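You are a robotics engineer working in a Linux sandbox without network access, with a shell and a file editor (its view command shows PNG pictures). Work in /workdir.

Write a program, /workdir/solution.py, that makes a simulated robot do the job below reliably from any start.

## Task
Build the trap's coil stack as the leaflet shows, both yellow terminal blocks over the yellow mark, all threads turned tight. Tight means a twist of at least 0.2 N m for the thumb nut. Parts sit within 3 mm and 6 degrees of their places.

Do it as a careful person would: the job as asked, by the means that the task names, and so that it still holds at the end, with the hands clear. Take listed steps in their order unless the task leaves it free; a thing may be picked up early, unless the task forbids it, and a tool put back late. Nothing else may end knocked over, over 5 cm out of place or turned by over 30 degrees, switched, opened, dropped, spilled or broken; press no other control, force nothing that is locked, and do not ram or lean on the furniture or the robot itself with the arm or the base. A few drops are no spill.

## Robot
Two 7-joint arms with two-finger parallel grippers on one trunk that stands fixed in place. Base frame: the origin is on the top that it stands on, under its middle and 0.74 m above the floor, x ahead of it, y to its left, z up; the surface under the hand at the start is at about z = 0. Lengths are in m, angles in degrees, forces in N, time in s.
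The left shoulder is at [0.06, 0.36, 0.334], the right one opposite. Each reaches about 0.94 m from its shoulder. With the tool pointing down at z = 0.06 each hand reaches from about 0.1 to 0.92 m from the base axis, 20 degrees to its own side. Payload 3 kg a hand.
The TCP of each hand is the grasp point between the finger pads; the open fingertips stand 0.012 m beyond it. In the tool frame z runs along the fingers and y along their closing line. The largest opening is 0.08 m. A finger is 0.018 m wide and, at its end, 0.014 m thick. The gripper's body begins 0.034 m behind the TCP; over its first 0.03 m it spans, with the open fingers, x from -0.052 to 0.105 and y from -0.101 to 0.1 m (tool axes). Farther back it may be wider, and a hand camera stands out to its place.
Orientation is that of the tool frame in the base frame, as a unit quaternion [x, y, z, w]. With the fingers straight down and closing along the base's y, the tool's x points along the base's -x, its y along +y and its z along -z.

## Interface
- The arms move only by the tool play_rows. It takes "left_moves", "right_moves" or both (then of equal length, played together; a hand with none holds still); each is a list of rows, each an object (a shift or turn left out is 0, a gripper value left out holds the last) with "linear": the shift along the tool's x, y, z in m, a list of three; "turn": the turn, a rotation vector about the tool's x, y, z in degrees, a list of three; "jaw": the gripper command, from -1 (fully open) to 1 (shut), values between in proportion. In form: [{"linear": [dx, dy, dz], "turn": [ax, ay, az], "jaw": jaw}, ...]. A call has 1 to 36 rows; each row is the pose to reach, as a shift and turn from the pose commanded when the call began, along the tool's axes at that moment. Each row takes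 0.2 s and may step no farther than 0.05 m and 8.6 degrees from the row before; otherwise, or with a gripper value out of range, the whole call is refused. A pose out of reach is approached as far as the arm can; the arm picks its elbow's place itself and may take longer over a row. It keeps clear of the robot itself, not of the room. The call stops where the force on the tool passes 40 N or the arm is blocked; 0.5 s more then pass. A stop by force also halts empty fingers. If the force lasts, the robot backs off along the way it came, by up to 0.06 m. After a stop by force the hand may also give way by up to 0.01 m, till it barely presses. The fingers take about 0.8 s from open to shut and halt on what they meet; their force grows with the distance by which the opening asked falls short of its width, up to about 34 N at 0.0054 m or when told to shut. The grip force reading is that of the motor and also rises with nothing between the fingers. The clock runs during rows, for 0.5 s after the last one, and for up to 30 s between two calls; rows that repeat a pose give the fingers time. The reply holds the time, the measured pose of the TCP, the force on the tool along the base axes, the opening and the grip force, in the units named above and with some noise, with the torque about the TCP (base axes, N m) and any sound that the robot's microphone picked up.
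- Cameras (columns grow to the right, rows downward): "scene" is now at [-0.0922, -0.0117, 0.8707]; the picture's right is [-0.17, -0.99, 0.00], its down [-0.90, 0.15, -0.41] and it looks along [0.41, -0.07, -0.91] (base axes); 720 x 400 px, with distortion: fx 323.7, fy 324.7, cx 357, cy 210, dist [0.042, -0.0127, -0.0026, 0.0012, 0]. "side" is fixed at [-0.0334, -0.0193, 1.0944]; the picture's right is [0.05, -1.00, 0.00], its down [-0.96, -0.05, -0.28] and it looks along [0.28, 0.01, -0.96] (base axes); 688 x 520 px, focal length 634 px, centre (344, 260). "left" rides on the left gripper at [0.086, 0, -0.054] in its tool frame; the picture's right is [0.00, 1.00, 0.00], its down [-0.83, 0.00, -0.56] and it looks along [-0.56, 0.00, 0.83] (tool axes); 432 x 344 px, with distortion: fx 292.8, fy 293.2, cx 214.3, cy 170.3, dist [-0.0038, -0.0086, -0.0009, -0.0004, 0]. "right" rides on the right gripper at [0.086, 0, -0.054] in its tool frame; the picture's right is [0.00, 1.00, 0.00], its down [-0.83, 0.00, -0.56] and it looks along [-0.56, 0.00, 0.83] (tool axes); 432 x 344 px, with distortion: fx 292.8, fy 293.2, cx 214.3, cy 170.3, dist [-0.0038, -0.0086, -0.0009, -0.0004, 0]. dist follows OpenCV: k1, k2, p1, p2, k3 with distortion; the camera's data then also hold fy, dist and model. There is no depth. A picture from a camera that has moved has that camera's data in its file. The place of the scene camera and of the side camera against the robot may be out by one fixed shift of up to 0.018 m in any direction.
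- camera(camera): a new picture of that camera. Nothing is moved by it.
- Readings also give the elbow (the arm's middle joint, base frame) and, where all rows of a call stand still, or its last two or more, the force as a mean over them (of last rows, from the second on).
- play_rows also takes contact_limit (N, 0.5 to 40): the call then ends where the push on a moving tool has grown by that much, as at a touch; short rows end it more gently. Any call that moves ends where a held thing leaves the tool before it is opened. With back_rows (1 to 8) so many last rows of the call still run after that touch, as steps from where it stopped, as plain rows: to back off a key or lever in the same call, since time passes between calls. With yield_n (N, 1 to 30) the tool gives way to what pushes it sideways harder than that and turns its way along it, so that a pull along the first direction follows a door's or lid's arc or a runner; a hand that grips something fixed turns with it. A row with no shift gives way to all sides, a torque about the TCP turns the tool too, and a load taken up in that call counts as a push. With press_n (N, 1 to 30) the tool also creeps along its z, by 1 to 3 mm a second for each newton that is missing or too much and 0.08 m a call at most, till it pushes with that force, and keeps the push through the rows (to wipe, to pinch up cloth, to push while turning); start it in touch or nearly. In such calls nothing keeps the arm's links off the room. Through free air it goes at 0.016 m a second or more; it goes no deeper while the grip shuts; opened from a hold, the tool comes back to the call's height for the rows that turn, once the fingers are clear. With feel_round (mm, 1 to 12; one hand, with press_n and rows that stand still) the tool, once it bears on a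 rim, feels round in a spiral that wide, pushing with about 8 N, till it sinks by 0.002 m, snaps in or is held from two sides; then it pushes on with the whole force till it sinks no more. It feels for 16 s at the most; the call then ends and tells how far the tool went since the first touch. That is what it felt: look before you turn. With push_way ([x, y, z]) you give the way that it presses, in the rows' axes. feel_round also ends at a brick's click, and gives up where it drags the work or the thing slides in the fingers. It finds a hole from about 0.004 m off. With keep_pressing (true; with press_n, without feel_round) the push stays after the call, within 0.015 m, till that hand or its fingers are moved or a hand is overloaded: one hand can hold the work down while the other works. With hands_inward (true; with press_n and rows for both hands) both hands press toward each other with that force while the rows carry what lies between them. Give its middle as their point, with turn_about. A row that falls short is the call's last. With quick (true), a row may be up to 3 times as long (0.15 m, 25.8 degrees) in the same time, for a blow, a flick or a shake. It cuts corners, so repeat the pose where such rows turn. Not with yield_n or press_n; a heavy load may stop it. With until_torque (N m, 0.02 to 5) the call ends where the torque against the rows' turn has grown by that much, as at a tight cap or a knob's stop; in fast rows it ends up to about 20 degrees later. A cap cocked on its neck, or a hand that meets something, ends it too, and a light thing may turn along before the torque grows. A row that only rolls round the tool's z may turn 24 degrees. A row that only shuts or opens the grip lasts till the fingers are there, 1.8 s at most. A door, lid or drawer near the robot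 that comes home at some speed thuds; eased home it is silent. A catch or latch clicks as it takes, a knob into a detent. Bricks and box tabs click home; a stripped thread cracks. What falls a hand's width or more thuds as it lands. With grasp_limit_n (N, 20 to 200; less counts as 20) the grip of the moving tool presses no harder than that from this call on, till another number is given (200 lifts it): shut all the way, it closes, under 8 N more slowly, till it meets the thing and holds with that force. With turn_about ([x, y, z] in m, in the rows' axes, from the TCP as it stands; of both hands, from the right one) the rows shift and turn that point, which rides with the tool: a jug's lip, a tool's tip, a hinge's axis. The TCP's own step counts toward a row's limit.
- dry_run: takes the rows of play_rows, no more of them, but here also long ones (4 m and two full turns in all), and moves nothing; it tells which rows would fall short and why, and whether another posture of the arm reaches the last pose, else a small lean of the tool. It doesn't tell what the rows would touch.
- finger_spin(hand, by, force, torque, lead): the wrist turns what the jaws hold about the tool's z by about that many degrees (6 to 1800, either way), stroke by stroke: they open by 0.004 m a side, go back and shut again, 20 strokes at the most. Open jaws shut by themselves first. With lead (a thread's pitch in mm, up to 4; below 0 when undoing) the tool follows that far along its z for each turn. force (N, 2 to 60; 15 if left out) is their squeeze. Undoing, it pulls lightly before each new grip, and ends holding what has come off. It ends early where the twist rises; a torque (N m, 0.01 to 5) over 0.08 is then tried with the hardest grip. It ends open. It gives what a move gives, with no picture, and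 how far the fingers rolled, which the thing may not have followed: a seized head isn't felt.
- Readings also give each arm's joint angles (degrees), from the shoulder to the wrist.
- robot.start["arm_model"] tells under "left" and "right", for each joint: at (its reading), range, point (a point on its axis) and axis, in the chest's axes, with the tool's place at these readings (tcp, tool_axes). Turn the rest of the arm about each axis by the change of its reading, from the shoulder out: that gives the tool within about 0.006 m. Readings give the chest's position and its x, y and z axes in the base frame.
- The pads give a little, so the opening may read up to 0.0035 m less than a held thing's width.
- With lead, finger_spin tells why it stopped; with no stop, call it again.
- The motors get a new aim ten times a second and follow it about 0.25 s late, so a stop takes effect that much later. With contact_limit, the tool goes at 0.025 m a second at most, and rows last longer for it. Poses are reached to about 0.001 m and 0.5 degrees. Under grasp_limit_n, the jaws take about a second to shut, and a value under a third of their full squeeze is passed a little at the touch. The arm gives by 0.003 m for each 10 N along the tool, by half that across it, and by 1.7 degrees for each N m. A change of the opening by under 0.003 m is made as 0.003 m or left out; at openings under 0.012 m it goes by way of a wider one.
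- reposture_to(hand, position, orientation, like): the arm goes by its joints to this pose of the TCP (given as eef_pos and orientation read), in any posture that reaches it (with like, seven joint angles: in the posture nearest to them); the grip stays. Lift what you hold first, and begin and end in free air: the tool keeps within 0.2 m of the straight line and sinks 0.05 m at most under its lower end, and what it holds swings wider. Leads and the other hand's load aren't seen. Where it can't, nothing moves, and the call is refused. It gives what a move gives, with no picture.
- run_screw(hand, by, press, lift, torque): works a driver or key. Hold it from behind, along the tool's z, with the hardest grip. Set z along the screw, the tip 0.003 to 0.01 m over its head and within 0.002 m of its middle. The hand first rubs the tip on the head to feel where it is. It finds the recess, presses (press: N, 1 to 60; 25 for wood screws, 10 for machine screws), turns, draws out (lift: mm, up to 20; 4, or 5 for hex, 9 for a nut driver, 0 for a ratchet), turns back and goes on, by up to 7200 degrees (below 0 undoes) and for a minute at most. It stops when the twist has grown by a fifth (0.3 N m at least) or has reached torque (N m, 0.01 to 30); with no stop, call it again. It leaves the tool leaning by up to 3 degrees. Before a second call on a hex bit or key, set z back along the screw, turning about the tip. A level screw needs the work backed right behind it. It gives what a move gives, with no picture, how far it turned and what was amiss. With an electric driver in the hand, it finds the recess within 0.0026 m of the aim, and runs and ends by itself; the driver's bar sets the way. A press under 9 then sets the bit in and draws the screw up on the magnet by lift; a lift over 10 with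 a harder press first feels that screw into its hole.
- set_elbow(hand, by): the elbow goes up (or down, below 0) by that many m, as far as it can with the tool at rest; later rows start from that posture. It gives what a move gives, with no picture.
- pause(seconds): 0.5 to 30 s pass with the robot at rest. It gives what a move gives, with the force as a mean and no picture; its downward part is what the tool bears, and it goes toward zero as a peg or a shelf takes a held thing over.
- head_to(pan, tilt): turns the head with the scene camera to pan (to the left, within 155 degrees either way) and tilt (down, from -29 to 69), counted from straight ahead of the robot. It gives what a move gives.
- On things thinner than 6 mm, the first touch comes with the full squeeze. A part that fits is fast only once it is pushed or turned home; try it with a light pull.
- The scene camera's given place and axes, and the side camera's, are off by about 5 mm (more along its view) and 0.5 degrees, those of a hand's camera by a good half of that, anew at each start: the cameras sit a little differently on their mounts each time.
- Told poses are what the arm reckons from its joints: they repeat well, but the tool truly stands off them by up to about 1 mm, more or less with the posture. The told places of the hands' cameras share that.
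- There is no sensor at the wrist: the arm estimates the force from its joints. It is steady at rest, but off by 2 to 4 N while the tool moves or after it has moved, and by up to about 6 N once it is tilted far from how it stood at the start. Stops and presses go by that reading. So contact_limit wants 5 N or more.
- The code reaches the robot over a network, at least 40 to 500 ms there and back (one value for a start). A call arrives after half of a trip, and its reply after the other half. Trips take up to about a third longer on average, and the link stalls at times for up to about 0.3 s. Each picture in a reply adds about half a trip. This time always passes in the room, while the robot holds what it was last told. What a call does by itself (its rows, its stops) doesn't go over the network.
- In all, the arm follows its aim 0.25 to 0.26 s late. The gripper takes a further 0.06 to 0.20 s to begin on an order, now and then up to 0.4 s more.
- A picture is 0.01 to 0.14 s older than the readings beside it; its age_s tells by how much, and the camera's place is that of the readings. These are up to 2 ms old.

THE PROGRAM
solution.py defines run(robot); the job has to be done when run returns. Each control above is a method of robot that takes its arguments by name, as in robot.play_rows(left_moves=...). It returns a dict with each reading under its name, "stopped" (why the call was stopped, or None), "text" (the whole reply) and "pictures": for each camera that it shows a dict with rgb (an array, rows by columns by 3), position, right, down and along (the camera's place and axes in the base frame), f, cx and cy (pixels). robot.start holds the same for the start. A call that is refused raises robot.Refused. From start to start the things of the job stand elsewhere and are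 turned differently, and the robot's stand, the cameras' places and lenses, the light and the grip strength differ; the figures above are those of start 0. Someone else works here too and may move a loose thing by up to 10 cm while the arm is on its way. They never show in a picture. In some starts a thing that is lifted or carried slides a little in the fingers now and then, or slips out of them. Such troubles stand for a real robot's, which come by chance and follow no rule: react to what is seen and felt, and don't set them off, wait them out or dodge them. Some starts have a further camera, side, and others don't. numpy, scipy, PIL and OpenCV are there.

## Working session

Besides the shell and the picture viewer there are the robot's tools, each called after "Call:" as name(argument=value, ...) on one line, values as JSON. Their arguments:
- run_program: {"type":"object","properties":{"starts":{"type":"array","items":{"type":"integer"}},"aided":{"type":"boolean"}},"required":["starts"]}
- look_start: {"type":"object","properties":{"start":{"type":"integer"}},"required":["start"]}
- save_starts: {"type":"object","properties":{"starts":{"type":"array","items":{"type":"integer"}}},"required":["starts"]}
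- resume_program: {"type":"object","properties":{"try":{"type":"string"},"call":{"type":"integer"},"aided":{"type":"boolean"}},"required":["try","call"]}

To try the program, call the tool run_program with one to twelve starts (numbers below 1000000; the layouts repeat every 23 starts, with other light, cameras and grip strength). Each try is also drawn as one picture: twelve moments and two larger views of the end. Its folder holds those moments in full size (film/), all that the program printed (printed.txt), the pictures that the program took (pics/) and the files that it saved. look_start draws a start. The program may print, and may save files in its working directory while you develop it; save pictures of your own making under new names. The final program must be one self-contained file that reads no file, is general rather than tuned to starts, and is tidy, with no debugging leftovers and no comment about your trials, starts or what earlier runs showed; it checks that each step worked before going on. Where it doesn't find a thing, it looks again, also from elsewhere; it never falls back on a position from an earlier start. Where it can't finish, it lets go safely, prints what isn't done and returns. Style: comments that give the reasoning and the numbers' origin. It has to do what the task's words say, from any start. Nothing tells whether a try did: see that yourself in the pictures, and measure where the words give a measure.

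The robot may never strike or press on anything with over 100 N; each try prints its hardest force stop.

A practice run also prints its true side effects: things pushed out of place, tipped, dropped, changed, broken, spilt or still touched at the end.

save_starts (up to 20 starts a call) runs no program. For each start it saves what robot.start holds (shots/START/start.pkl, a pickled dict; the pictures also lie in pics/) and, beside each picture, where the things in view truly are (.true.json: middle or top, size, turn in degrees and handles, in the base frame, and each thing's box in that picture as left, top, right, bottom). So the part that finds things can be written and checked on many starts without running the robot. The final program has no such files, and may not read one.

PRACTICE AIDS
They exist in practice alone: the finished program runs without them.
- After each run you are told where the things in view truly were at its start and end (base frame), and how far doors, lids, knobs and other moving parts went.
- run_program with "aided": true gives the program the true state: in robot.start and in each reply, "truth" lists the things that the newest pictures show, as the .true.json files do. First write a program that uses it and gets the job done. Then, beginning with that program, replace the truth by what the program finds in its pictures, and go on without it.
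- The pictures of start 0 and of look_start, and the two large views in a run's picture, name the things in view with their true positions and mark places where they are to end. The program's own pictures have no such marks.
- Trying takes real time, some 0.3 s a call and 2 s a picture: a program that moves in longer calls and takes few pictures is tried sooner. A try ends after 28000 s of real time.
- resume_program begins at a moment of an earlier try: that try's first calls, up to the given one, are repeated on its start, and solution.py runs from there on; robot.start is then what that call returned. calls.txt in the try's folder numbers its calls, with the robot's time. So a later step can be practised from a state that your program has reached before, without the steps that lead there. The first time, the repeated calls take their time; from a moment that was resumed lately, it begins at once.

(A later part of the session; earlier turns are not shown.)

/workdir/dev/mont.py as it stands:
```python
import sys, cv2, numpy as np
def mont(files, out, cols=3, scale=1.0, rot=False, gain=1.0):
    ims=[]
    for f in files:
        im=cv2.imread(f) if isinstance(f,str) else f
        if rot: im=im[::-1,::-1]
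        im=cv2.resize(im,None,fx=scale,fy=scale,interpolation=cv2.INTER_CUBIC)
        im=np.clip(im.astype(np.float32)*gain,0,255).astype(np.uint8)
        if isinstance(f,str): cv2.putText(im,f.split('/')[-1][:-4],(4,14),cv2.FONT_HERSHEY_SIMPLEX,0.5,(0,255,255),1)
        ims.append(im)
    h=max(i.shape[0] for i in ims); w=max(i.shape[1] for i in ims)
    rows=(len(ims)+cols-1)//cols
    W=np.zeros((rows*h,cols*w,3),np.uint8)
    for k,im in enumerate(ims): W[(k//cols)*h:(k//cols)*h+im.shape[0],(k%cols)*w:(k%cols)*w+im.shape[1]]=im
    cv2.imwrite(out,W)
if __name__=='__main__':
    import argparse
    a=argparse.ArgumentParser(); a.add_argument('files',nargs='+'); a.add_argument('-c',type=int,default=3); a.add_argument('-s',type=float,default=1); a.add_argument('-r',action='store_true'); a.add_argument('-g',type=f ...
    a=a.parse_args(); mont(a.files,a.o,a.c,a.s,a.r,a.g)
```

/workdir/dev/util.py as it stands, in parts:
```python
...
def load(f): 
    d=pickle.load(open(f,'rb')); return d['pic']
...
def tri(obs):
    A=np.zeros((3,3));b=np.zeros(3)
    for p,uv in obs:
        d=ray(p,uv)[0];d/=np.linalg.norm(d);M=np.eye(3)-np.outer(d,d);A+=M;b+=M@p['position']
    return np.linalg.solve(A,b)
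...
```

Call:
run_program(starts=[0])

```text
start 0: the program ran to its end; ended at 122 s after 83 calls; force stops 0; side effects: none; picture: runs/005_start0/film.png
truly, at the start (base frame, m): red coil middle [0.19, 0.079, 0.011], turned 177.0 degrees; blue coil middle [0.46, -0.211, 0.011], turned -102.0 degrees; cell cradle middle [0.396, 0.139, 0.008], turned -87.0 degrees; glass cell middle [0.329, 0.37, 0.011], turned 140.0 degrees; clamp plate middle [0.18, -0.159, 0.01], turned -74.0 degrees; spacer sleeve middle [0.113, 0.217, 0.014], turned 60.0 degrees; spacer sleeve middle [0.184, 0.161, 0.014], turned -23.0 degrees; spacer sleeve middle [0.452, 0.248, 0.014], turned -130.0 degrees; spacer sleeve middle [0.247, 0.258, 0.014], turned -50.0 degrees; thumb nut middle [0.361, -0.48, 0.008], turned -22.0 degrees; thumb nut middle [0.318, -0.237, 0.008], turned 8.0 degrees; thumb nut middle [0.503, -0.369, 0.008], turned -6.0 degrees; thumb nut middle [0.372, -0.331, 0.008], turned 15.0 degrees; leaflet middle [0.661, -0.055, 0.133], turned -89.0 degrees
truly, at the end (base frame, m): red coil middle [0.19, 0.079, 0.011], turned 177.0 degrees; blue coil middle [0.46, -0.211, 0.011], turned -102.0 degrees; cell cradle middle [0.396, 0.139, 0.008], turned -87.0 degrees; glass cell middle [0.329, 0.37, 0.011], turned 140.0 degrees; clamp plate middle [0.18, -0.159, 0.01], turned -74.0 degrees; spacer sleeve middle [0.113, 0.217, 0.014], turned 60.0 degrees; spacer sleeve middle [0.184, 0.161, 0.014], turned -23.0 degrees; spacer sleeve middle [0.452, 0.248, 0.014], turned -130.0 degrees; spacer sleeve middle [0.247, 0.258, 0.014], turned -50.0 degrees; thumb nut middle [0.361, -0.48, 0.008], turned -22.0 degrees; thumb nut middle [0.318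, -0.237, 0.008], turned 8.0 degrees; thumb nut middle [0.503, -0.369, 0.008], turned -6.0 degrees; thumb nut middle [0.372, -0.331, 0.008], turned 15.0 degrees; ruler middle [0.7, 0.4, 0.002], turned -86.0 degrees
e pics=[]
move left t=90.2 rt=0.8 err=[-0.9  0.4  0.2] ang=[0. 0. 0.] F=[-0.7, -1.4, -2.1] gap=0.0799 gf=0.1 q=[-47.5, -71.0, 44.1, 166.4, 40.0, 73.6, 12.5] stop=None pics=[]
move right t=91.2 rt=0.6 err=[-55.6  94.   50.1] ang=[ -0.24   2.25 -49.18] F=[0.9, 0.1, 0.2] gap=0.0799 gf=0.0 q=[142.9, -98.3, -62.6, 137.0, -72.9, 113.6, -208.9] stop=None pics=[]
move left t=95.5 rt=2.3 err=[ 1.  -0.   0.9] ang=[-0.02 -0.18 -0.36] F=[0.2, -2.2, -1.5] gap=0.0799 gf=0.1 q=[-5.6, -31.6, 32.3, 151.7, 82.3, 62.8, -112.4] stop=None pics=[]
move right t=96.9 rt=0.8 err=[-56.6  93.4  50. ] ang=[  -1.99    1.15 -138.91] F=[2.2, -0.7, 0.4] gap=0.0799 gf=0.0 q=[143.4, -98.8, -62.3, 137.0, -73.2, 114.5, -208.7] stop=None pics=[]
move right t=99.2 rt=1.2 err=[ 0.1  0.3 -0.1] ang=[-0.    0.16 -0.  ] F=[1.9, 1.1, 1.7] gap=0.0799 gf=0.1 q=[115.7, -82.6, -71.4, 145.1, -70.2, 94.3, -187.1] stop=None pics=[]
move right t=101.5 rt=1.1 err=[ 0.   0.3 -0.3] ang=[-0.08  0.24 -0.  ] F=[2.1, 1.1, 1.6] gap=0.0 gf=25.9 q=[115.8, -82.5, -71.4, 145.2, -70.3, 94.3, -187.1] stop=None pics=[]
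move right t=103.9 rt=1.0 err=[-0.2  0.   1.2] ang=[ -0.12  -0.12 -64.68] F=[1.8, 0.4, 0.5] gap=0.0799 gf=0.0 q=[121.8, -98.8, -69.0, 144.3, -78.0, 109.5, -208.7] stop=None pics=[]
move left t=105.5 rt=1.0 err=[-0.1  0.2 -0.4] ang=[ 0.1  -0.17  0.05] F=[-0.4, -1.4, 0.7] gap=0.0799 gf=0.1 q=[-6.5, 1.3, 26.8, 155.6, 107.0, 77.6, -158.1] stop=None pics=[]
move left t=109.7 rt=2.1 err=[-0.5  0.6  0.3] ang=[0.   0.34 0.11] F=[-1.0, -3.7, -1.2] gap=0.0799 gf=0.1 q=[-47.1, -44.3, 38.4, 155.6, 28.5, 65.0, -30.4] stop=None pics=[]
move right t=110.6 rt=1.4 err=[223.5 -21.4  50.4] ang=[  10.6   -33.47 -161.24] F=[1.6, 0.7, 0.7] gap=0.0799 gf=0.1 q=[121.9, -98.6, -69.1, 144.5, -77.9, 109.2, -208.5] stop=None pics=[]
skip clamp
move right t=115.8 rt=2.9 err=[-0.1 -1.7 -0.2] ang=[-0.24 -0.19  0.19] F=[2.3, -0.9, 0.8] gap=0.0799 gf=0.0 q=[111.5, -67.1, -56.0, 173.8, -56.4, 79.9, -13.5] stop=None pics=[]
move right t=116.7 rt=1.2 err=[  0.5  -1.4 102.7] ang=[-0.14  0.03  0.43] F=[2.2, 1.3, 1.0] gap=0.0799 gf=0.0 q=[114.8, -70.8, -61.3, 173.7, -61.3, 83.0, -11.0] stop=None pics=[]
move right t=119.4 rt=1.5 err=[0.1 0.5 0.6] ang=[ 0.01 -0.1  -0.14] F=[0.1, 0.6, 1.5] gap=0.0799 gf=0.1 q=[122.7, -50.1, -66.9, 158.1, -38.2, 80.5, 34.7] stop=None pics=[]
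move right t=121.4 rt=1.1 err=[-0.9 -0.8 -0.4] ang=[ 0.15  0.14 -0.04] F=[2.4, 0.8, 2.8] gap=0.0799 gf=0.0 q=[147.7, -38.8, -103.5, 159.1, -53.2, 55.8, 37.5] stop=None pics=[]
```

```bash
cd /workdir; R=runs/005_start0; cut -c1-220 $R/printed.txt | head -70; ls $R/*.pkl | xargs -n1 basename | tr '\n' ' '; python3 dev/mont.py $R/v0*.png -c 5 -s 0.9 -g 1.2 -o pics/a.png
```

```text
move left t=2.1 rt=1.3 err=[-0.8  0.2 -0.7] ang=[-0.23 -0.11  0.  ] F=[0.4, -2.9, -1.0] gap=0.0799 gf=0.0 q=[6.6, -40.2, -11.3, 147.9, -7.4, 71.8, 0.2] stop=None pics=[]
move right t=3.2 rt=0.7 err=[-0.5 -0.8 -0.1] ang=[ 0.23 -0.23 -0.11] F=[1.2, 0.5, 1.5] gap=0.0799 gf=0.1 q=[4.5, -38.5, 4.7, 150.2, 3.3, 68.0, 7.0] stop=None pics=[]
move right t=5.4 rt=1.3 err=[-1.2 -0.3 -0.7] ang=[-0.46  0.11  0.23] F=[1.0, -0.8, 0.6] gap=0.0799 gf=0.0 q=[16.6, -13.6, 34.6, 153.4, 11.9, 38.9, 40.8] stop=None pics=[]
move right t=6.8 rt=1.7 err=[0.1 0.6 0.2] ang=[ 0.34  0.   -0.34] F=[1.2, 0.7, 2.2] gap=0.0799 gf=0.0 q=[14.8, -6.9, 36.1, 154.9, 8.3, 30.7, 43.8] stop=None pics=[]
move right t=8.1 rt=0.8 err=[-0.2 -0.8 -0.1] ang=[-0.   -0.11  0.11] F=[1.6, -0.5, 1.4] gap=0.0799 gf=0.0 q=[16.7, -13.8, 34.3, 153.7, 12.9, 38.2, 40.3] stop=None pics=[]
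move right t=10.5 rt=1.5 err=[ 0.   0.4 -0.2] ang=[0.04 0.16 0.16] F=[2.0, 0.8, -0.1] gap=0.0799 gf=0.2 q=[23.7, -13.7, 23.4, 154.9, 8.9, 38.3, -20.8] stop=None pics=[]
move right t=11.8 rt=1.6 err=[ 0.1 -0.6 -0.2] ang=[-0.11  0.2  -0.1 ] F=[2.3, -0.4, 1.1] gap=0.0799 gf=0.1 q=[22.5, -7.4, 24.5, 156.2, 6.1, 30.9, -18.5] stop=None pics=[]
move right t=13.1 rt=0.8 err=[0.3 0.9 0.4] ang=[ 0.06 -0.1   0.1 ] F=[1.7, 0.2, 0.6] gap=0.0799 gf=0.1 q=[23.6, -13.9, 23.4, 154.9, 9.0, 38.3, -20.7] stop=None pics=[]
move right t=15.6 rt=1.4 err=[-0.  -0.4  0.3] ang=[-0.3   0.17 -0.  ] F=[0.7, 1.1, 2.5] gap=0.0799 gf=0.0 q=[28.8, -10.0, 15.0, 151.6, 3.9, 38.4, -79.6] stop=None pics=[]
move right t=16.9 rt=1.3 err=[-0.  -0.1 -0.1] ang=[ 0.26 -0.02 -0.  ] F=[2.0, -0.4, -0.6] gap=0.0799 gf=0.0 q=[28.3, -4.2, 15.3, 153.1, 2.4, 30.9, -78.5] stop=None pics=[]
move right t=18.2 rt=0.6 err=[-0.3  0.7 -0.5] ang=[ 0.  -0.   0.1] F=[0.7, -0.3, 1.0] gap=0.0799 gf=0.0 q=[28.9, -10.0, 15.0, 151.9, 4.5, 37.7, -80.0] stop=None pics=[]
move right t=24.1 rt=3.3 err=[ 0.9 -0.5 -0.2] ang=[-0.06 -0.1   0.16] F=[1.7, 0.6, 0.6] gap=0.0799 gf=0.1 q=[132.0, -49.0, -82.1, 144.3, -58.2, 61.8, -208.9] stop=None pics=[]
move right t=25.4 rt=1.5 err=[-0.4  0.   0.4] ang=[-0.06 -0.1  -0.16] F=[2.2, 0.7, 2.4] gap=0.0799 gf=0.1 q=[136.3, -47.5, -89.6, 145.0, -62.2, 56.6, -206.8] stop=None pics=[]
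move right t=26.7 rt=0.7 err=[-0.1  0.3  0. ] ang=[ 0.1  -0.06  0.06] F=[2.0, 0.8, -0.4] gap=0.0799 gf=0.0 q=[131.9, -48.1, -82.0, 144.5, -57.6, 61.0, -208.9] stop=None pics=[]
move right t=28.3 rt=0.9 err=[-30.   19.6   0. ] ang=[-10.64 -18.54 -50.18] F=[2.5, 0.8, 0.4] gap=0.0799 gf=0.1 q=[139.4, -98.6, -78.1, 140.8, -83.1, 101.9, -208.5] stop=None pics=[]
skip base
move right t=29.2 rt=0.7 err=[19.4 31.8  0.1] ang=[ -14.92   49.14 -124.24] F=[1.9, 0.6, 0.5] gap=0.0799 gf=0.1 q=[139.5, -98.5, -78.1, 140.9, -83.0, 101.9, -208.8] stop=None pics=[]
skip tip
move right t=30.2 rt=1.2 err=[28.4 88.1  0.1] ang=[ -14.92   49.14 -124.24] F=[2.1, 0.5, 0.2] gap=0.0799 gf=0.0 q=[139.5, -98.5, -78.1, 141.0, -83.0, 101.9, -208.7] stop=None pics=[]
skip tip
{'stopped': None, 'text': 'right hand would fall short: row 2, 3 (row 2: joint 2, 4, 7 at its end (1 is at the shoulder); short by 0.229 m and 0.0 degrees; another posture of the arm reaches the last pose)', 'right hand 
move right t=31.4 rt=0.6 err=[-1.525e+02  1.799e+02  1.000e-01] ang=[-10.64 -18.7  -49.65] F=[2.0, 0.5, 0.3] gap=0.0799 gf=0.0 q=[139.5, -98.5, -78.1, 140.9, -83.0, 101.9, -208.7] stop=None pics=[]
skip blue
move right t=32.4 rt=0.7 err=[-121.8  171.8    1.1] ang=[  -3.18    3.24 -140.51] F=[1.5, 0.3, 0.5] gap=0.0799 gf=0.0 q=[139.4, -98.4, -77.9, 141.2, -82.8, 101.9, -208.6] stop=None pics=[]
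skip blue
move right t=33.4 rt=0.7 err=[-117.3  205.2    1. ] ang=[ -12.69   41.4  -125.46] F=[1.2, 0.4, 0.4] gap=0.0799 gf=0.0 q=[139.5, -98.2, -77.9, 141.3, -83.1, 101.9, -209.0] stop=None pics=[]
skip blue
move right t=34.3 rt=0.6 err=[-120.7  177.3    0.7] ang=[1.18 2.68 8.92] F=[1.5, 0.2, -0.1] gap=0.0799 gf=0.1 q=[138.3, -98.8, -77.7, 141.6, -83.0, 102.9, -208.8] stop=None pics=[]
skip blue
move right t=35.3 rt=1.2 err=[-201.  328.    1.] ang=[-10.99 -19.37 -50.13] F=[1.2, 0.7, -0.3] gap=0.0799 gf=0.1 q=[138.1, -98.8, -77.7, 141.8, -83.0, 102.9, -208.9] stop=None pics=[]
skip nut
move right t=36.2 rt=0.6 err=[-157.4  322.7    1.8] ang=[ 23.69  29.65 -20.71] F=[0.5, 0.4, 0.6] gap=0.0799 gf=0.1 q=[137.6, -98.3, -77.5, 142.2, -83.1, 103.2, -208.9] stop=None pics=[]
skip nut
move right t=37.6 rt=0.8 err=[-0.5  0.  -0.3] ang=[0. 0. 0.] F=[1.4, 1.1, 0.4] gap=0.0799 gf=0.1 q=[140.2, -89.0, -65.4, 136.5, -68.8, 104.9, -208.8] stop=None pics=[]
move right t=38.6 rt=0.6 err=[-55.5 244.1   0. ] ang=[ -0.35   2.36 -49.18] F=[1.2, 0.0, 1.5] gap=0.0799 gf=0.0 q=[143.1, -98.7, -62.4, 136.9, -73.0, 113.9, -208.7] stop=None pics=[]
move left t=41.1 rt=1.4 err=[0.4 0.1 0.1] ang=[ 0.09  0.04 -0.14] F=[-1.5, -0.1, -1.3] gap=0.0799 gf=0.0 q=[21.3, 3.2, 5.5, 133.4, 11.3, 65.7, 20.1] stop=None pics=[]
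move left t=43.1 rt=1.6 err=[ 0.1 -0.1  0.5] ang=[-0.02 -0.07 -0.11] F=[-1.3, -1.7, 0.9] gap=0.0799 gf=0.1 q=[21.5, 20.9, 6.0, 134.7, 12.0, 46.8, 17.5] stop=None pics=[]
move left t=45.1 rt=1.0 err=[-0.2  0.4 -0.1] ang=[-0.   -0.11  0.  ] F=[-0.1, -3.3, -2.5] gap=0.0799 gf=0.0 q=[20.7, 2.9, 6.2, 133.7, 11.3, 65.4, 20.2] stop=None pics=[]
move left t=48.4 rt=1.7 err=[-0.2 -0.5 -0.2] ang=[0.04 0.24 0.32] F=[0.1, -1.6, -0.7] gap=0.0799 gf=0.1 q=[27.0, -11.4, 7.5, 153.5, 2.3, 38.1, -57.0] stop=None pics=[]
move left t=50.1 rt=1.6 err=[ 0.4 -0.2  0. ] ang=[-0.2  -0.16 -0.  ] F=[0.1, -1.1, -0.1] gap=0.0799 gf=0.0 q=[29.3, 11.3, 4.2, 154.3, -3.6, 14.4, -53.1] stop=None pics=[]
move left t=51.9 rt=0.9 err=[ 1.  -0.1  0.1] ang=[-0.08 -0.08 -0.  ] F=[-0.6, -2.3, -2.2] gap=0.0799 gf=0.1 q=[28.3, -11.4, 6.2, 153.7, 1.9, 37.5, -57.2] stop=None pics=[]
move left t=53.5 rt=0.9 err=[-0.5 -0.3  0.4] ang=[ 0.11  0.16 -0.04] F=[-0.1, -3.5, -1.5] gap=0.0799 gf=0.1 q=[41.5, -17.3, -17.5, 161.8, 50.6, 31.1, -109.1] stop=None pics=[]
move left t=55.4 rt=1.7 err=[ 0.2 -0.3 -0.7] ang=[0.29 0.18 0.03] F=[0.2, -0.5, -0.2] gap=0.0799 gf=0.1 q=[46.7, 12.3, -19.0, 152.8, 91.6, 31.3, -148.6] stop=None pics=[]
move left t=57.5 rt=1.0 err=[-0.6  1.4  0.3] ang=[0. 0. 0.] F=[0.5, -1.5, -2.9] gap=0.0799 gf=0.0 q=[43.9, -17.7, -20.2, 162.0, 48.9, 30.5, -107.9] stop=None pics=[]
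move left t=61.5 rt=2.1 err=[-0.1 -0.2 -0.1] ang=[-0.09 -0.34  0.02] F=[-0.1, -0.1, -0.6] gap=0.0799 gf=0.1 q=[2.8, -13.5, 31.0, 153.9, 11.3, 38.0, 54.1] stop=None pics=[]
move left t=63.2 rt=1.5 err=[ 0.1 -0.5  0. ] ang=[-0.18 -0.01 -0.2 ] F=[-0.8, -2.1, 0.5] gap=0.0799 gf=0.1 q=[2.6, 12.8, 25.5, 153.7, -19.4, 15.7, 76.1] stop=None pics=[]
move left t=65.0 rt=0.8 err=[ 0.1 -0.5 -0.1] ang=[0.   0.   0.11] F=[0.6, -1.2, -2.1] gap=0.0799 gf=0.0 q=[-0.6, -13.7, 34.5, 153.5, 13.0, 38.6, 52.8] stop=None pics=[]
move left t=66.8 rt=1.0 err=[0.3 0.8 0.6] ang=[-0.11  0.29  0.02] F=[-1.9, -2.6, -0.2] gap=0.0799 gf=0.0 q=[-8.5, 7.4, 21.2, 128.0, 3.0, 68.9, 11.4] stop=None pics=[]
move left t=69.0 rt=1.7 err=[ 0.2  0.4 -0.5] ang=[0.02 0.17 0.11] F=[0.4, -2.2, 0.9] gap=0.0799 gf=0.1 q=[-4.6, 31.2, 16.4, 128.0, -5.2, 46.0, 15.9] stop=None pics=[]
move left t=71.1 rt=1.1 err=[-1.4 -0.3  0.1] ang=[ 0.02 -0.14  0.11] F=[-0.4, -1.7, -1.4] gap=0.0799 gf=0.1 q=[-7.3, 7.0, 20.0, 128.6, 3.3, 68.4, 11.6] stop=None pics=[]
move left t=73.9 rt=1.5 err=[ 0.1  0.5 -0.1] ang=[ 0.03 -0.42 -0.09] F=[0.0, -0.7, -0.1] gap=0.0799 gf=0.1 q=[39.6, -11.7, -11.7, 159.4, 91.1, -1.1, -94.2] stop=None pics=[]
move left t=76.0 rt=1.7 err=[-0.2 -0.3 -0.4] ang=[ 0.21  0.13 -0.21] F=[0.0, -0.6, 0.9] gap=0.0799 gf=0.0 q=[34.2, 16.1, -14.0, 146.4, 148.9, 15.7, -155.9] stop=None pics=[]
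move left t=78.1 rt=1.0 err=[-0.3  0.2 -0.2] ang=[ 0.06  0.21 -0.02] F=[0.1, -1.1, -2.0] gap=0.0799 gf=0.1 q=[37.4, -12.0, -9.5, 160.5, 85.7, -0.7, -88.4] stop=None pics=[]
move left t=81.4 rt=1.7 err=[-0.1 -0.5 -0.1] ang=[-0.23 -0.1   0.14] F=[0.9, -3.5, -0.9] gap=0.0799 gf=0.0 q=[-25.9, -20.5, 11.4, 159.3, 19.9, 62.9, 21.7] stop=None pics=[]
move left t=83.4 rt=1.6 err=[-0.4  0.1 -0.1] ang=[ 0.05  0.03 -0.03] F=[-1.2, -2.4, 0.3] gap=0.0799 gf=0.0 q=[-24.1, 12.4, 12.0, 159.3, 24.4, 30.3, 14.5] stop=None pics=[]
move left t=85.3 rt=1.0 err=[0.1 0.  0. ] ang=[ 0.21 -0.18 -0.05] F=[1.1, -2.6, -1.2] gap=0.0799 gf=0.0 q=[-27.4, -20.7, 13.1, 159.4, 20.0, 62.8, 21.3] stop=None pics=[]
move left t=87.5 rt=1.3 err=[1.8 1.9 0.2] ang=[-2.26  2.15  0.17] F=[-0.1, -1.7, 0.7] gap=0.0799 gf=0.1 q=[-47.9, -63.6, 62.7, 173.7, 58.6, 59.0, 9.0] stop=None pics=[]
move left t=88.5 rt=1.2 err=[  1.7   1.8 145.3] ang=[-2.35  2.11  0.06] F=[-1.0, -2.1, 1.0] gap=0.0799 gf=0.0 q=[-48.8, -64.2, 64.1, 173.7, 60.2, 59.7, 8.1] stop=None pics=[]
move left t=90.2 rt=0.8 err=[-0.9  0.4  0.2] ang=[0. 0. 0.] F=[-0.7, -1.4, -2.1] gap=0.0799 gf=0.1 q=[-47.5, -71.0, 44.1, 166.4, 40.0, 73.6, 12.5] stop=None pics=[]
move right t=91.2 rt=0.6 err=[-55.6  94.   50.1] ang=[ -0.24   2.25 -49.18] F=[0.9, 0.1, 0.2] gap=0.0799 gf=0.0 q=[142.9, -98.3, -62.6, 137.0, -72.9, 113.6, -208.9] stop=None pics=[]
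move left t=95.5 rt=2.3 err=[ 1.  -0.   0.9] ang=[-0.02 -0.18 -0.36] F=[0.2, -2.2, -1.5] gap=0.0799 gf=0.1 q=[-5.6, -31.6, 32.3, 151.7, 82.3, 62.8, -112.4] stop=None pics=[]
move right t=96.9 rt=0.8 err=[-56.6  93.4  50. ] ang=[  -1.99    1.15 -138.91] F=[2.2, -0.7, 0.4] gap=0.0799 gf=0.0 q=[143.4, -98.8, -62.3, 137.0, -73.2, 114.5, -208.7] stop=None pics=[]
move right t=99.2 rt=1.2 err=[ 0.1  0.3 -0.1] ang=[-0.    0.16 -0.  ] F=[1.9, 1.1, 1.7] gap=0.0799 gf=0.1 q=[115.7, -82.6, -71.4, 145.1, -70.2, 94.3, -187.1] stop=None pics=[]
move right t=101.5 rt=1.1 err=[ 0.   0.3 -0.3] ang=[-0.08  0.24 -0.  ] F=[2.1, 1.1, 1.6] gap=0.0 gf=25.9 q=[115.8, -82.5, -71.4, 145.2, -70.3, 94.3, -187.1] stop=None pics=[]
move right t=103.9 rt=1.0 err=[-0.2  0.   1.2] ang=[ -0.12  -0.12 -64.68] F=[1.8, 0.4, 0.5] gap=0.0799 gf=0.0 q=[121.8, -98.8, -69.0, 144.3, -78.0, 109.5, -208.7] stop=None pics=[]
move left t=105.5 rt=1.0 err=[-0.1  0.2 -0.4] ang=[ 0.1  -0.17  0.05] F=[-0.4, -1.4, 0.7] gap=0.0799 gf=0.1 q=[-6.5, 1.3, 26.8, 155.6, 107.0, 77.6, -158.1] stop=None pics=[]
move left t=109.7 rt=2.1 err=[-0.5  0.6  0.3] ang=[0.   0.34 0.11] F=[-1.0, -3.7, -1.2] gap=0.0799 gf=0.1 q=[-47.1, -44.3, 38.4, 155.6, 28.5, 65.0, -30.4] stop=None pics=[]
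move right t=110.6 rt=1.4 err=[223.5 -21.4  50.4] ang=[  10.6   -33.47 -161.24] F=[1.6, 0.7, 0.7] gap=0.0799 gf=0.1 q=[121.9, -98.6, -69.1, 144.5, -77.9, 109.2, -208.5] stop=None pics=[]
skip clamp
move right t=115.8 rt=2.9 err=[-0.1 -1.7 -0.2] ang=[-0.24 -0.19  0.19] F=[2.3, -0.9, 0.8] gap=0.0799 gf=0.0 q=[111.5, -67.1, -56.0, 173.8, -56.4, 79.9, -13.5] stop=None pics=[]
v001_base.pkl v002_base.pkl v003_base.pkl v004_base.pkl v005_cradle.pkl v006_cradle.pkl v007_cradle.pkl v008_cradle.pkl v009_sleeve.pkl v010_sleeve.pkl v011_cell.pkl v012_cell.pkl v013_hand.pkl v014_hand.pkl v015_hand.pkl v016_hand.pkl v017_shut.pkl v018_hand.pkl v019_clamp.pkl v020_clamp.pkl 
```

View /workdir/pics/a.png

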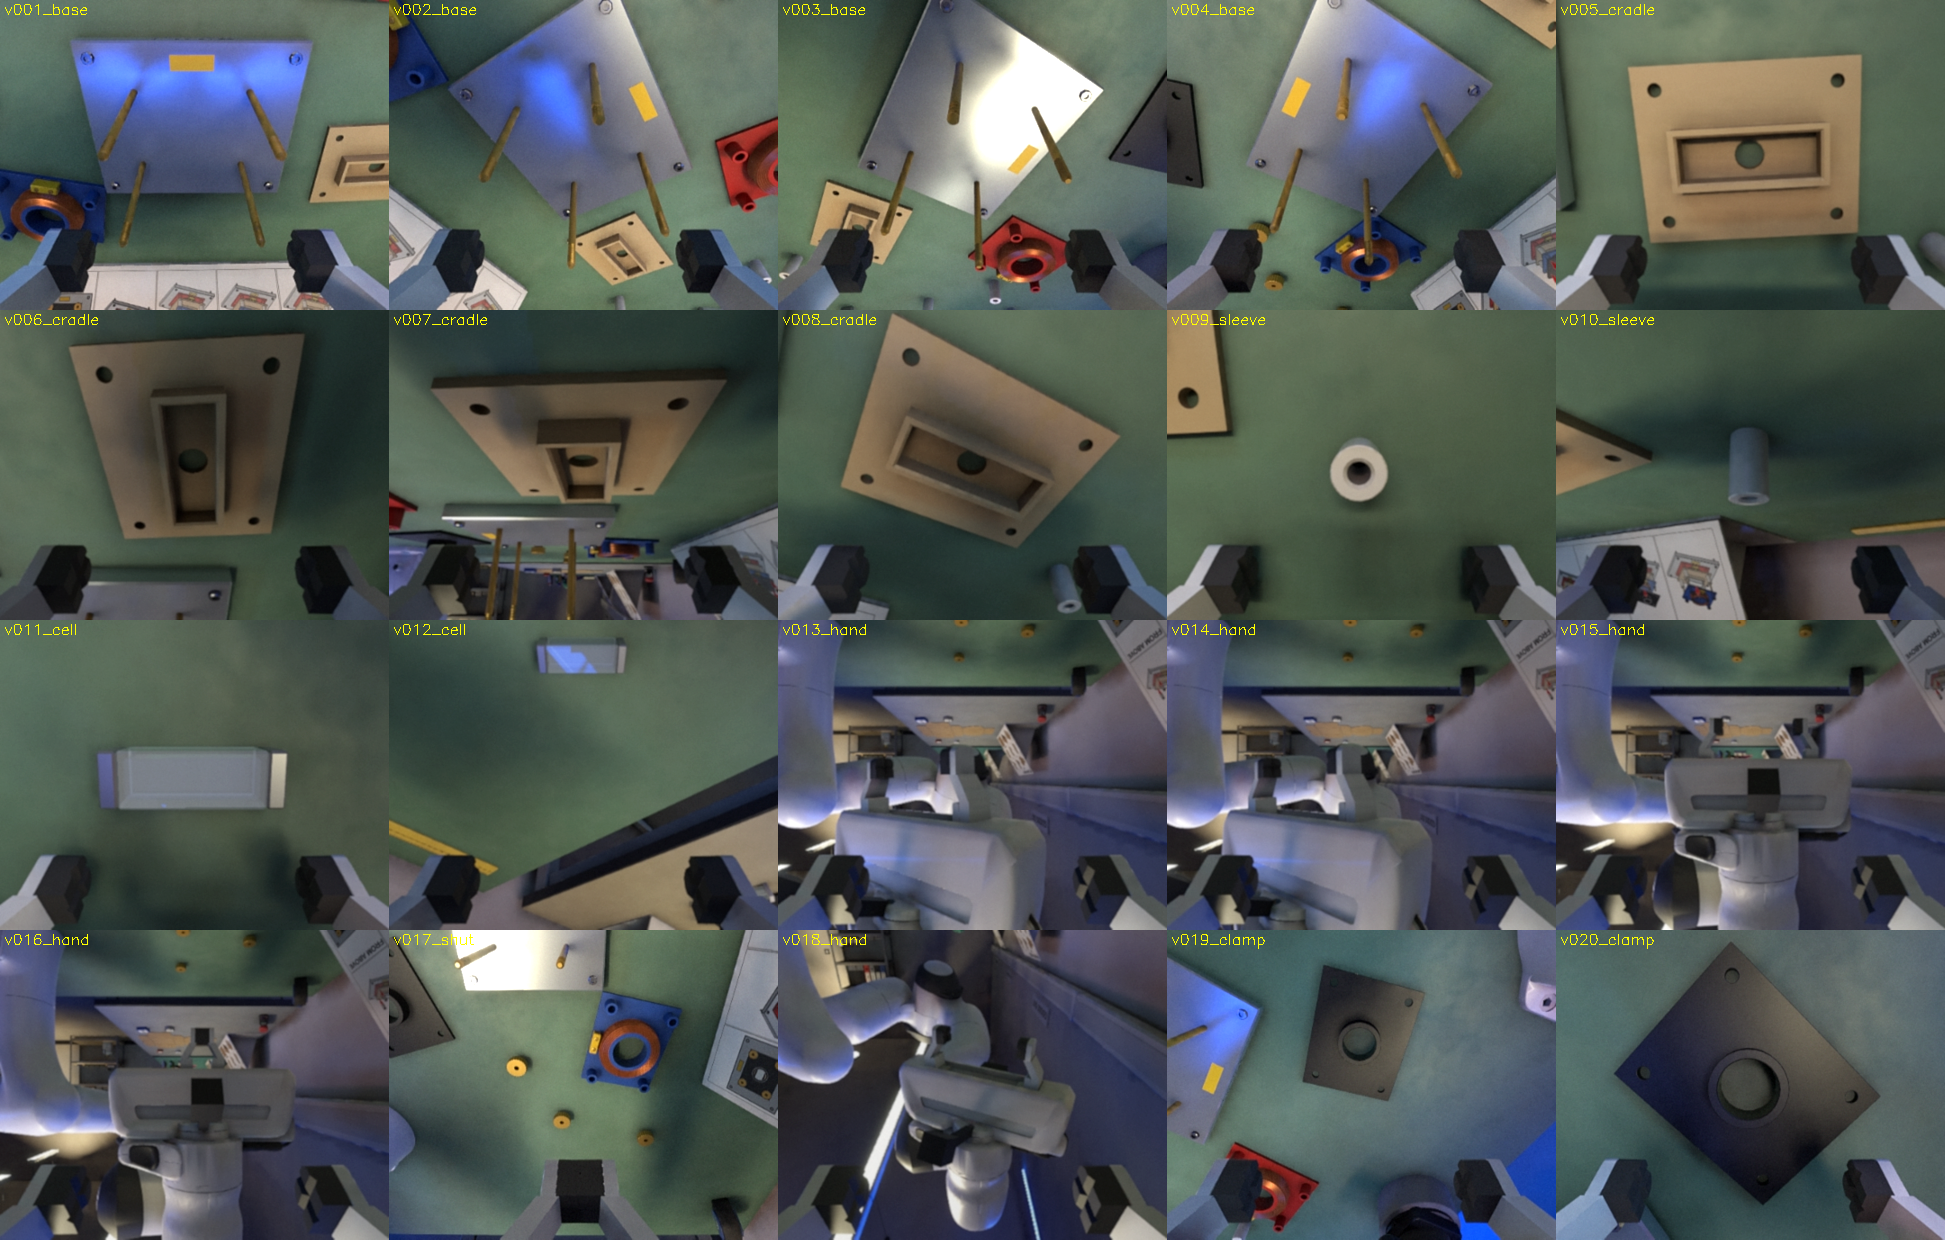

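```bash
cd /workdir; cat > dev/vis0.py <<'EOF'
import math, numpy as np, cv2
from scipy.spatial.transform import Rotation as Rot
from scipy.optimize import least_squares
MM=1e-3
def frame(R=np.eye(3), p=(0,0,0)):
    T=np.eye(4); T[:3,:3]=R; T[:3,3]=p; return T
def flat(x,y,z,yaw): return frame(Rot.from_euler('z',yaw,degrees=True).as_matrix(),(x,y,z))
def nudge(v): return frame(Rot.from_rotvec(v[3:]).as_matrix(),v[:3])
def apply(T,P): return P@T[:3,:3].T+T[:3,3]
inv=np.linalg.inv
class View:
    def __init__(s,pic):
        s.rgb=pic['rgb']; s.img=cv2.GaussianBlur(pic['rgb'].astype(np.float32),(0,0),0.6)
        s.f=np.array([pic['f'],pic.get('fy',pic['f'])]); s.c=np.array([pic['cx'],pic['cy']]); s.dist=np.array(pic.get('dist',np.zeros(5)),float)
        R=np.stack([pic['right'],pic['down'],pic['along']],1); s.told=frame(Rot.from_matrix(R).as_matrix(),pic['position']); s.T=s.told
    def pix(s,Pc):
        z=np.maximum(Pc[...,2],1e-3); x=Pc[...,0]/z; y=Pc[...,1]/z; r2=np.minimum(x*x+y*y,3); k1,k2,p1,p2,k3=s.dist
        k=1+r2*(k1+r2*(k2+r2*k3))
        return np.stack([x*k+2*p1*x*y+p2*(r2+2*x*x),y*k+p1*(r2+2*y*y)+2*p2*x*y],-1)*s.f+s.c
    def sample(s,uv):
        uv=uv.astype(np.float32); sh=uv.shape[:-1]; u=uv.reshape(sh[0],-1,2)
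        return cv2.remap(s.img,u[...,0],u[...,1],cv2.INTER_LINEAR,borderMode=cv2.BORDER_REPLICATE).reshape(*sh,3)
def circle(x,y,r,z,n):
    a=(np.arange(n)+.5)*2*np.pi/n
    return np.c_[x+r*np.cos(a),y+r*np.sin(a),np.full(n,z)],np.c_[-np.sin(a),np.cos(a),np.zeros(n)]
def line(a,b,n):
    a=np.array(a,float);b=np.array(b,float);t=(np.arange(n)+1)/(n+1)
    return a+np.outer(t,b-a),np.tile((b-a)/np.linalg.norm(b-a),(n,1))
def rect(x,y,w,d,z,n,m):
    c=[(x-w/2,y-d/2,z),(x+w/2,y-d/2,z),(x+w/2,y+d/2,z),(x-w/2,y+d/2,z)]
    L=[line(c[i],c[(i+1)%4],n if i%2==0 else m) for i in range(4)]
    return np.vstack([l[0] for l in L]),np.vstack([l[1] for l in L])
def sides(x,y,r,z0,z1,eye,n):
    d=np.array([x,y])-eye[:2]; L=np.linalg.norm(d); d/=L; s=min(r/L,.99); c=math.sqrt(1-s*s); out=[]
    for g in (1,-1):
        q=np.array([x,y])-d*r*s+g*r*c*np.array([-d[1],d[0]]); out.append(line([*q,z0],[*q,z1],n) if g>0 else line([*q,z1],[*q,z0],n))
    return np.vstack([l[0] for l in out]),np.vstack([l[1] for l in out])
def span(shape,P,D):
    # interval of t where P+tD lies in the shape
    with np.errstate(divide='ignore',invalid='ignore'):
        if shape[0]=='box':
            _,x,y,w,d,z0,z1=shape; a=(np.array([x-w/2,y-d/2,z0])-P)/D; b=(np.array([x+w/2,y+d/2,z1])-P)/D
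            return np.minimum(a,b).max(1),np.maximum(a,b).min(1)
        _,x,y,r,z0,z1=shape; q=P[:,:2]-[x,y]; A=(D[:,:2]**2).sum(1)+1e-12; B=(q*D[:,:2]).sum(1); C=(q*q).sum(1)-r*r
        w=np.sqrt(np.maximum(B*B-A*C,0)); a=(z0-P[:,2])/D[:,2]; b=(z1-P[:,2])/D[:,2]
        return np.maximum((-B-w)/A,np.minimum(a,b)),np.minimum((-B+w)/A,np.maximum(a,b))
def hidden(solids,P,eye):
    D=eye-P; D/=np.linalg.norm(D,axis=1)[:,None]; out=np.zeros(len(P),bool)
    for sh,*holes in solids:
        a,b=span(sh,P,D); a=np.maximum(a,0); h=b-a>0.3
        for ho in holes:
            c,d=span(ho,P,D); h&=~((c<=a+.1)&(d>=b-.1))
        out|=h
    return out
EOF
cat > dev/dims.py <<'EOF'
import sys; sys.path.insert(0,'/workdir/dev')
from vis0 import *; from util import load; import glob,pickle
from mont import mont
np.set_printoptions(precision=3,suppress=True,linewidth=170)
def holes(D): return [(a*D['hx'],b*D['hy']) for a in (-1,1) for b in (-1,1)]
def base(D,eye):
    E=[rect(0,0,D['w'],D['d'],D['h'],30,25),rect(0,D['my'],D['mw'],D['md'],D['h']+0.3,8,3)]
    S=[[('box',0,0,D['w'],D['d'],0,D['h'])]]
    for x,y in holes(D):
        E+=[sides(x,y,D['r'],D['h']+5,D['top']-22,eye,12),circle(x,y,D['rt'],D['top'],10)]; S+=[[('cyl',x,y,D['r'],D['h'],D['top']-4)]]
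    return E,S
def plate(D):
    E=[rect(0,0,118,96,D['t'],25,20)]; S=[[('box',0,0,118,96,0,D['t'])]]; return E,S
def coil(D,eye):
    E,S=plate(D)
    E+=[circle(0,0,D['rw'],D['hw'],40),circle(0,0,D['rb'],D['hb'],40),circle(0,0,D['ri'],D['hb'],40),rect(0,D['ty'],D['tw'],D['td'],D['th'],8,3)]
    S+=[[('cyl',0,0,D['rw'],0,D['hw'])],[('cyl',0,0,D['rb'],0,D['hb'])],[('box',0,D['ty'],D['tw'],D['td'],0,D['th'])]]
    for x,y in holes(D): E+=[circle(x,y,D['rh'],22,16),circle(x,y,D['ro'],22,16)]; S+=[[('cyl',x,y,D['ro'],0,22)]]
    return E,S
def cradle(D,eye):
    E,S=plate(D)
    E+=[rect(0,0,D['ow'],D['od'],D['h'],20,8),rect(0,0,D['iw'],D['id'],D['h'],20,8),circle(0,0,D['rc'],D['t'],20)]
    S+=[[('box',0,0,D['ow'],D['od'],0,D['h']),('box',0,0,D['iw'],D['id'],0,D['h'])]]
    for x,y in holes(D): E+=[circle(x,y,D['rh'],D['t'],16)]
    return E,S
def clamp(D,eye):
    E,S=plate(D)
    E+=[circle(0,0,D['ro'],D['h'],30),circle(0,0,D['ri'],D['h'],30)]; S+=[[('cyl',0,0,D['ro'],0,D['h'])]]
    for x,y in holes(D): E+=[circle(x,y,D['rh'],D['t'],16)]
    return E,S
def tube(D,eye): return [circle(0,0,D['ro'],D['h'],30),circle(0,0,D['ri'],D['h'],20),sides(0,0,D['ro'],D['h']*.4,D['h'],eye,6)],[[('cyl',0,0,D['ro'],0,D['h'])]]
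def match(v,M,P,Tn,W):
    uv=v.pix(apply(M,P*MM)); t=v.pix(apply(M,(P+Tn*.1)*MM))-uv; t/=np.linalg.norm(t,axis=1)[:,None]; n=np.c_[t[:,1],-t[:,0]]
    s=np.arange(-W-1,W+1.01,.25)
    pr=sum(v.sample(uv[:,None]+s[None,:,None]*n[:,None]+k*t[:,None]) for k in (-.7,0,.7))/3
    g=np.linalg.norm(pr[:,4:]-pr[:,:-4],axis=2); s=s[2:-2]
    pk=(g[:,1:-1]>=g[:,2:])&(g[:,1:-1]>=g[:,:-2]); sc=np.where(pk,g[:,1:-1]*np.exp(-(s[1:-1]/W)**2),0); k=sc.argmax(1)+1; i=np.arange(len(k))
    a,b,c=g[i,k-1],g[i,k],g[i,k+1]; off=s[k]+.25*.5*(a-c)/np.minimum(a-2*b+c,-1e-6)
    ok=(sc.max(1)>3)&(uv[:,0]>4)&(uv[:,0]<428)&(uv[:,1]>4)&(uv[:,1]<340)&~((uv[:,1]>250)&(abs(uv[:,0]-214)>100))
    return uv+off[:,None]*n,n,ok
def fit(fn,D,free,files,pose,name):
    V=[View(load(f)) for f in files]; X=np.zeros((len(V),6)); T0=flat(*pose)
    for it,W in enumerate((10,7,5,4,3,2,2,1.5,1.5)):
        C=[]
        for v,x in zip(V,X):
            M=inv(v.T)@T0@nudge(x); eye=inv(M)[:3,3]/MM; E,S=fn(D,eye); P=np.vstack([e[0] for e in E]); Tn=np.vstack([e[1] for e in E])
            m,n,ok=match(v,M,P,Tn,W); ok&=~hidden(S,P,eye); C.append((m,n,ok,eye))
        fr=free if it>=3 else []
        def res(z):
            DD=dict(D); DD.update(zip(fr,z[:len(fr)])); out=[]
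            for v,x,(m,n,ok,eye) in zip(V,z[len(fr):].reshape(-1,6),C):
                P=np.vstack([e[0] for e in fn(DD,eye)[0]])
                out+=[((v.pix(apply(inv(v.T)@T0@nudge(x),P*MM))-m)*n).sum(1)[ok],x/[.003,.003,.001,.002,.002,.1]*.5]
            return np.concatenate(out)
        z=np.r_[[D[k] for k in fr],X.ravel()]
        r=least_squares(res,z,loss='cauchy',f_scale=W/4,x_scale=np.r_[np.ones(len(fr)),np.tile([1e-3]*3+[1e-2]*3,len(V))],max_nfev=15)
        D.update(zip(fr,r.x[:len(fr)])); X=r.x[len(fr):].reshape(-1,6)
    print(name,{k:round(float(v),2) for k,v in D.items()},'med',np.median(abs(r.fun)))
    print(np.c_[X[:,:3]*1e3,np.degrees(X[:,3:])])
    ims=[]
    for v,x,(m,n,ok,eye) in zip(V,X,C):
        P=np.vstack([e[0] for e in fn(D,eye)[0]]); uv=v.pix(apply(inv(v.T)@T0@nudge(x),P*MM))
        im=cv2.resize(v.rgb[:,:,::-1],None,fx=2,fy=2,interpolation=cv2.INTER_CUBIC)
        for u in uv[ok]: cv2.circle(im,tuple(((u*2+.5)*8).astype(int)),8,(0,255,0),-1,cv2.LINE_AA,3)
        ims.append(im)
    mont(ims,f'/workdir/pics/fit_{name}.png',cols=2,gain=1.2)
if __name__=='__main__':
    g=lambda t:sorted(glob.glob(f'/workdir/runs/00[45]*/v*_{t}.pkl'))
    fit(cradle,dict(t=4,hx=46,hy=35,rh=3.5,ow=80,od=32,iw=72,id=24,h=16,rc=8),['t','hx','hy','rh','ow','od','iw','id','h','rc'],g('cradle'),(.396,.139,0,-87),'cradle')
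    fit(clamp,dict(t=4,hx=46,hy=35,rh=3.5,ro=20,ri=15,h=19),['t','hx','hy','rh','ro','ri','h'],g('clamp'),(.18,-.159,0,-74),'clamp')
    D=dict(t=4,hx=46,hy=35,rh=3.5,ro=7,rw=35,hw=20,rb=25,hb=22,ri=20,ty=-42,tw=26,td=10,th=16)
    fit(coil,dict(D),list(D),g('blue'),(.46,-.211,0,-102),'blue')
    fit(coil,dict(D),list(D),g('red'),(.19,.079,0,177),'red')
    D=dict(w=176,d=146,h=12,my=-59,mw=36,md=12,hx=46,hy=35,r=3,top=104,rt=2)
    fit(base,D,['w','d','my','mw','md','r','top','rt'],g('base'),(.3504,-.051,0,-90),'base')
    fit(tube,dict(ro=8,ri=3.5,h=28),['ro','ri'],g('sleeve'),(.452,.248,0,0),'sleeve')
    fit(tube,dict(ro=13,ri=3,h=15),['ro','ri'],g('nut'),(.318,-.237,0,0),'nut')
EOF
time python3 dev/dims.py
```

```text
cradle {'t': 8.52, 'hx': 46.94, 'hy': 35.95, 'rh': 3.45, 'ow': 79.8, 'od': 32.11, 'iw': 71.07, 'id': 23.24, 'h': 18.35, 'rc': 7.81} med 0.1497510645216555
[[-0.23   0.281  0.194 -0.018  0.008 -0.105]
 [ 0.741  1.474  0.32  -0.112 -0.06  -0.04 ]
 [ 0.671  1.474  0.067 -0.013 -0.078 -0.045]
 [-0.491  0.786  0.04  -0.011 -0.012 -0.106]
 [-2.018  1.4   -0.881  0.025 -0.036 -0.169]
 [ 0.664  0.266 -0.203  0.18  -0.088 -0.134]]
clamp {'t': 1.4, 'hx': 45.83, 'hy': 35.5, 'rh': 3.0, 'ro': 20.39, 'ri': 16.49, 'h': 15.4} med 0.19179227965403461
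[[-2.483  2.78   1.711 -0.038  0.027  0.01 ]
 [-0.787  2.054 -0.332 -0.029  0.008 -0.039]
 [-2.494 -0.723  0.079 -0.585  0.417  0.061]
 [-0.603  0.956 -0.075 -0.175  0.013 -0.004]]
blue {'t': 3.3, 'hx': 46.5, 'hy': 35.61, 'rh': 4.09, 'ro': 6.78, 'rw': 35.91, 'hw': 22.2, 'rb': -18421769116.06, 'hb': 9582667117.71, 'ri': -5205663009.56, 'ty': -42.88, 'tw': 25.6, 'td': 8.36, 'th': 17.12} med 0.20226984361546269
[[ 0.226  1.692 -1.783  0.023  0.224 -0.328]
 [ 0.076  0.555 -2.454  0.459  0.011 -0.338]]
red {'t': 3.25, 'hx': 46.49, 'hy': 35.62, 'rh': 4.03, 'ro': 6.79, 'rw': 36.17, 'hw': 21.61, 'rb': 25.25, 'hb': 22.27, 'ri': 20.51, 'ty': -42.87, 'tw': 25.81, 'td': 8.55, 'th': 16.74} med 0.19415544438129245
[[-0.569 -1.169  4.557  0.056 -0.04  -0.59 ]
 [-0.39   1.654  4.735  0.236 -0.061 -0.531]]
base {'w': 176.2, 'd': 146.29, 'h': 12.0, 'my': -58.11, 'mw': 33.57, 'md': 11.92, 'hx': 46.0, 'hy': 35.0, 'r': 2.74, 'top': 103.65, 'rt': 2.69} med 0.21636469897304728
[[ 0.689 -0.792  1.797  0.46  -0.01  -0.308]
 [ 0.15  -0.071  0.237  0.106 -0.033 -0.2  ]
 [ 0.33   0.01   1.539  0.423 -0.063 -0.343]
 [-0.724  1.16   1.565  0.4    0.225 -0.529]
 [-1.27   0.858  2.532 -0.077  0.233 -0.4  ]
 [-0.282 -2.209  1.089  0.031 -0.277 -0.238]]
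sleeve {'ro': 8.21, 'ri': 3.37, 'h': 28.0} med 0.15785077085508487
[[ 1.481 -0.644  0.101  0.018 -0.009 -0.001]
 [ 1.374 -0.675 -0.104 -0.002  0.001 -0.002]
 [ 0.903 -0.302  1.172  0.001 -0.026  0.001]
 [ 2.911 -1.575  1.437 -0.045 -2.392 -2.566]]
nut {'ro': 12.31, 'ri': 2.93, 'h': 15.0} med 0.12110451325356998
[[ 0.566 -0.845  0.18  -0.001 -0.012  0.001]
 [ 0.528 -0.727 -0.139  0.003  0.004 -3.792]]
real	0m30.585s
user	0m49.328s
sys	0m0.253s
```

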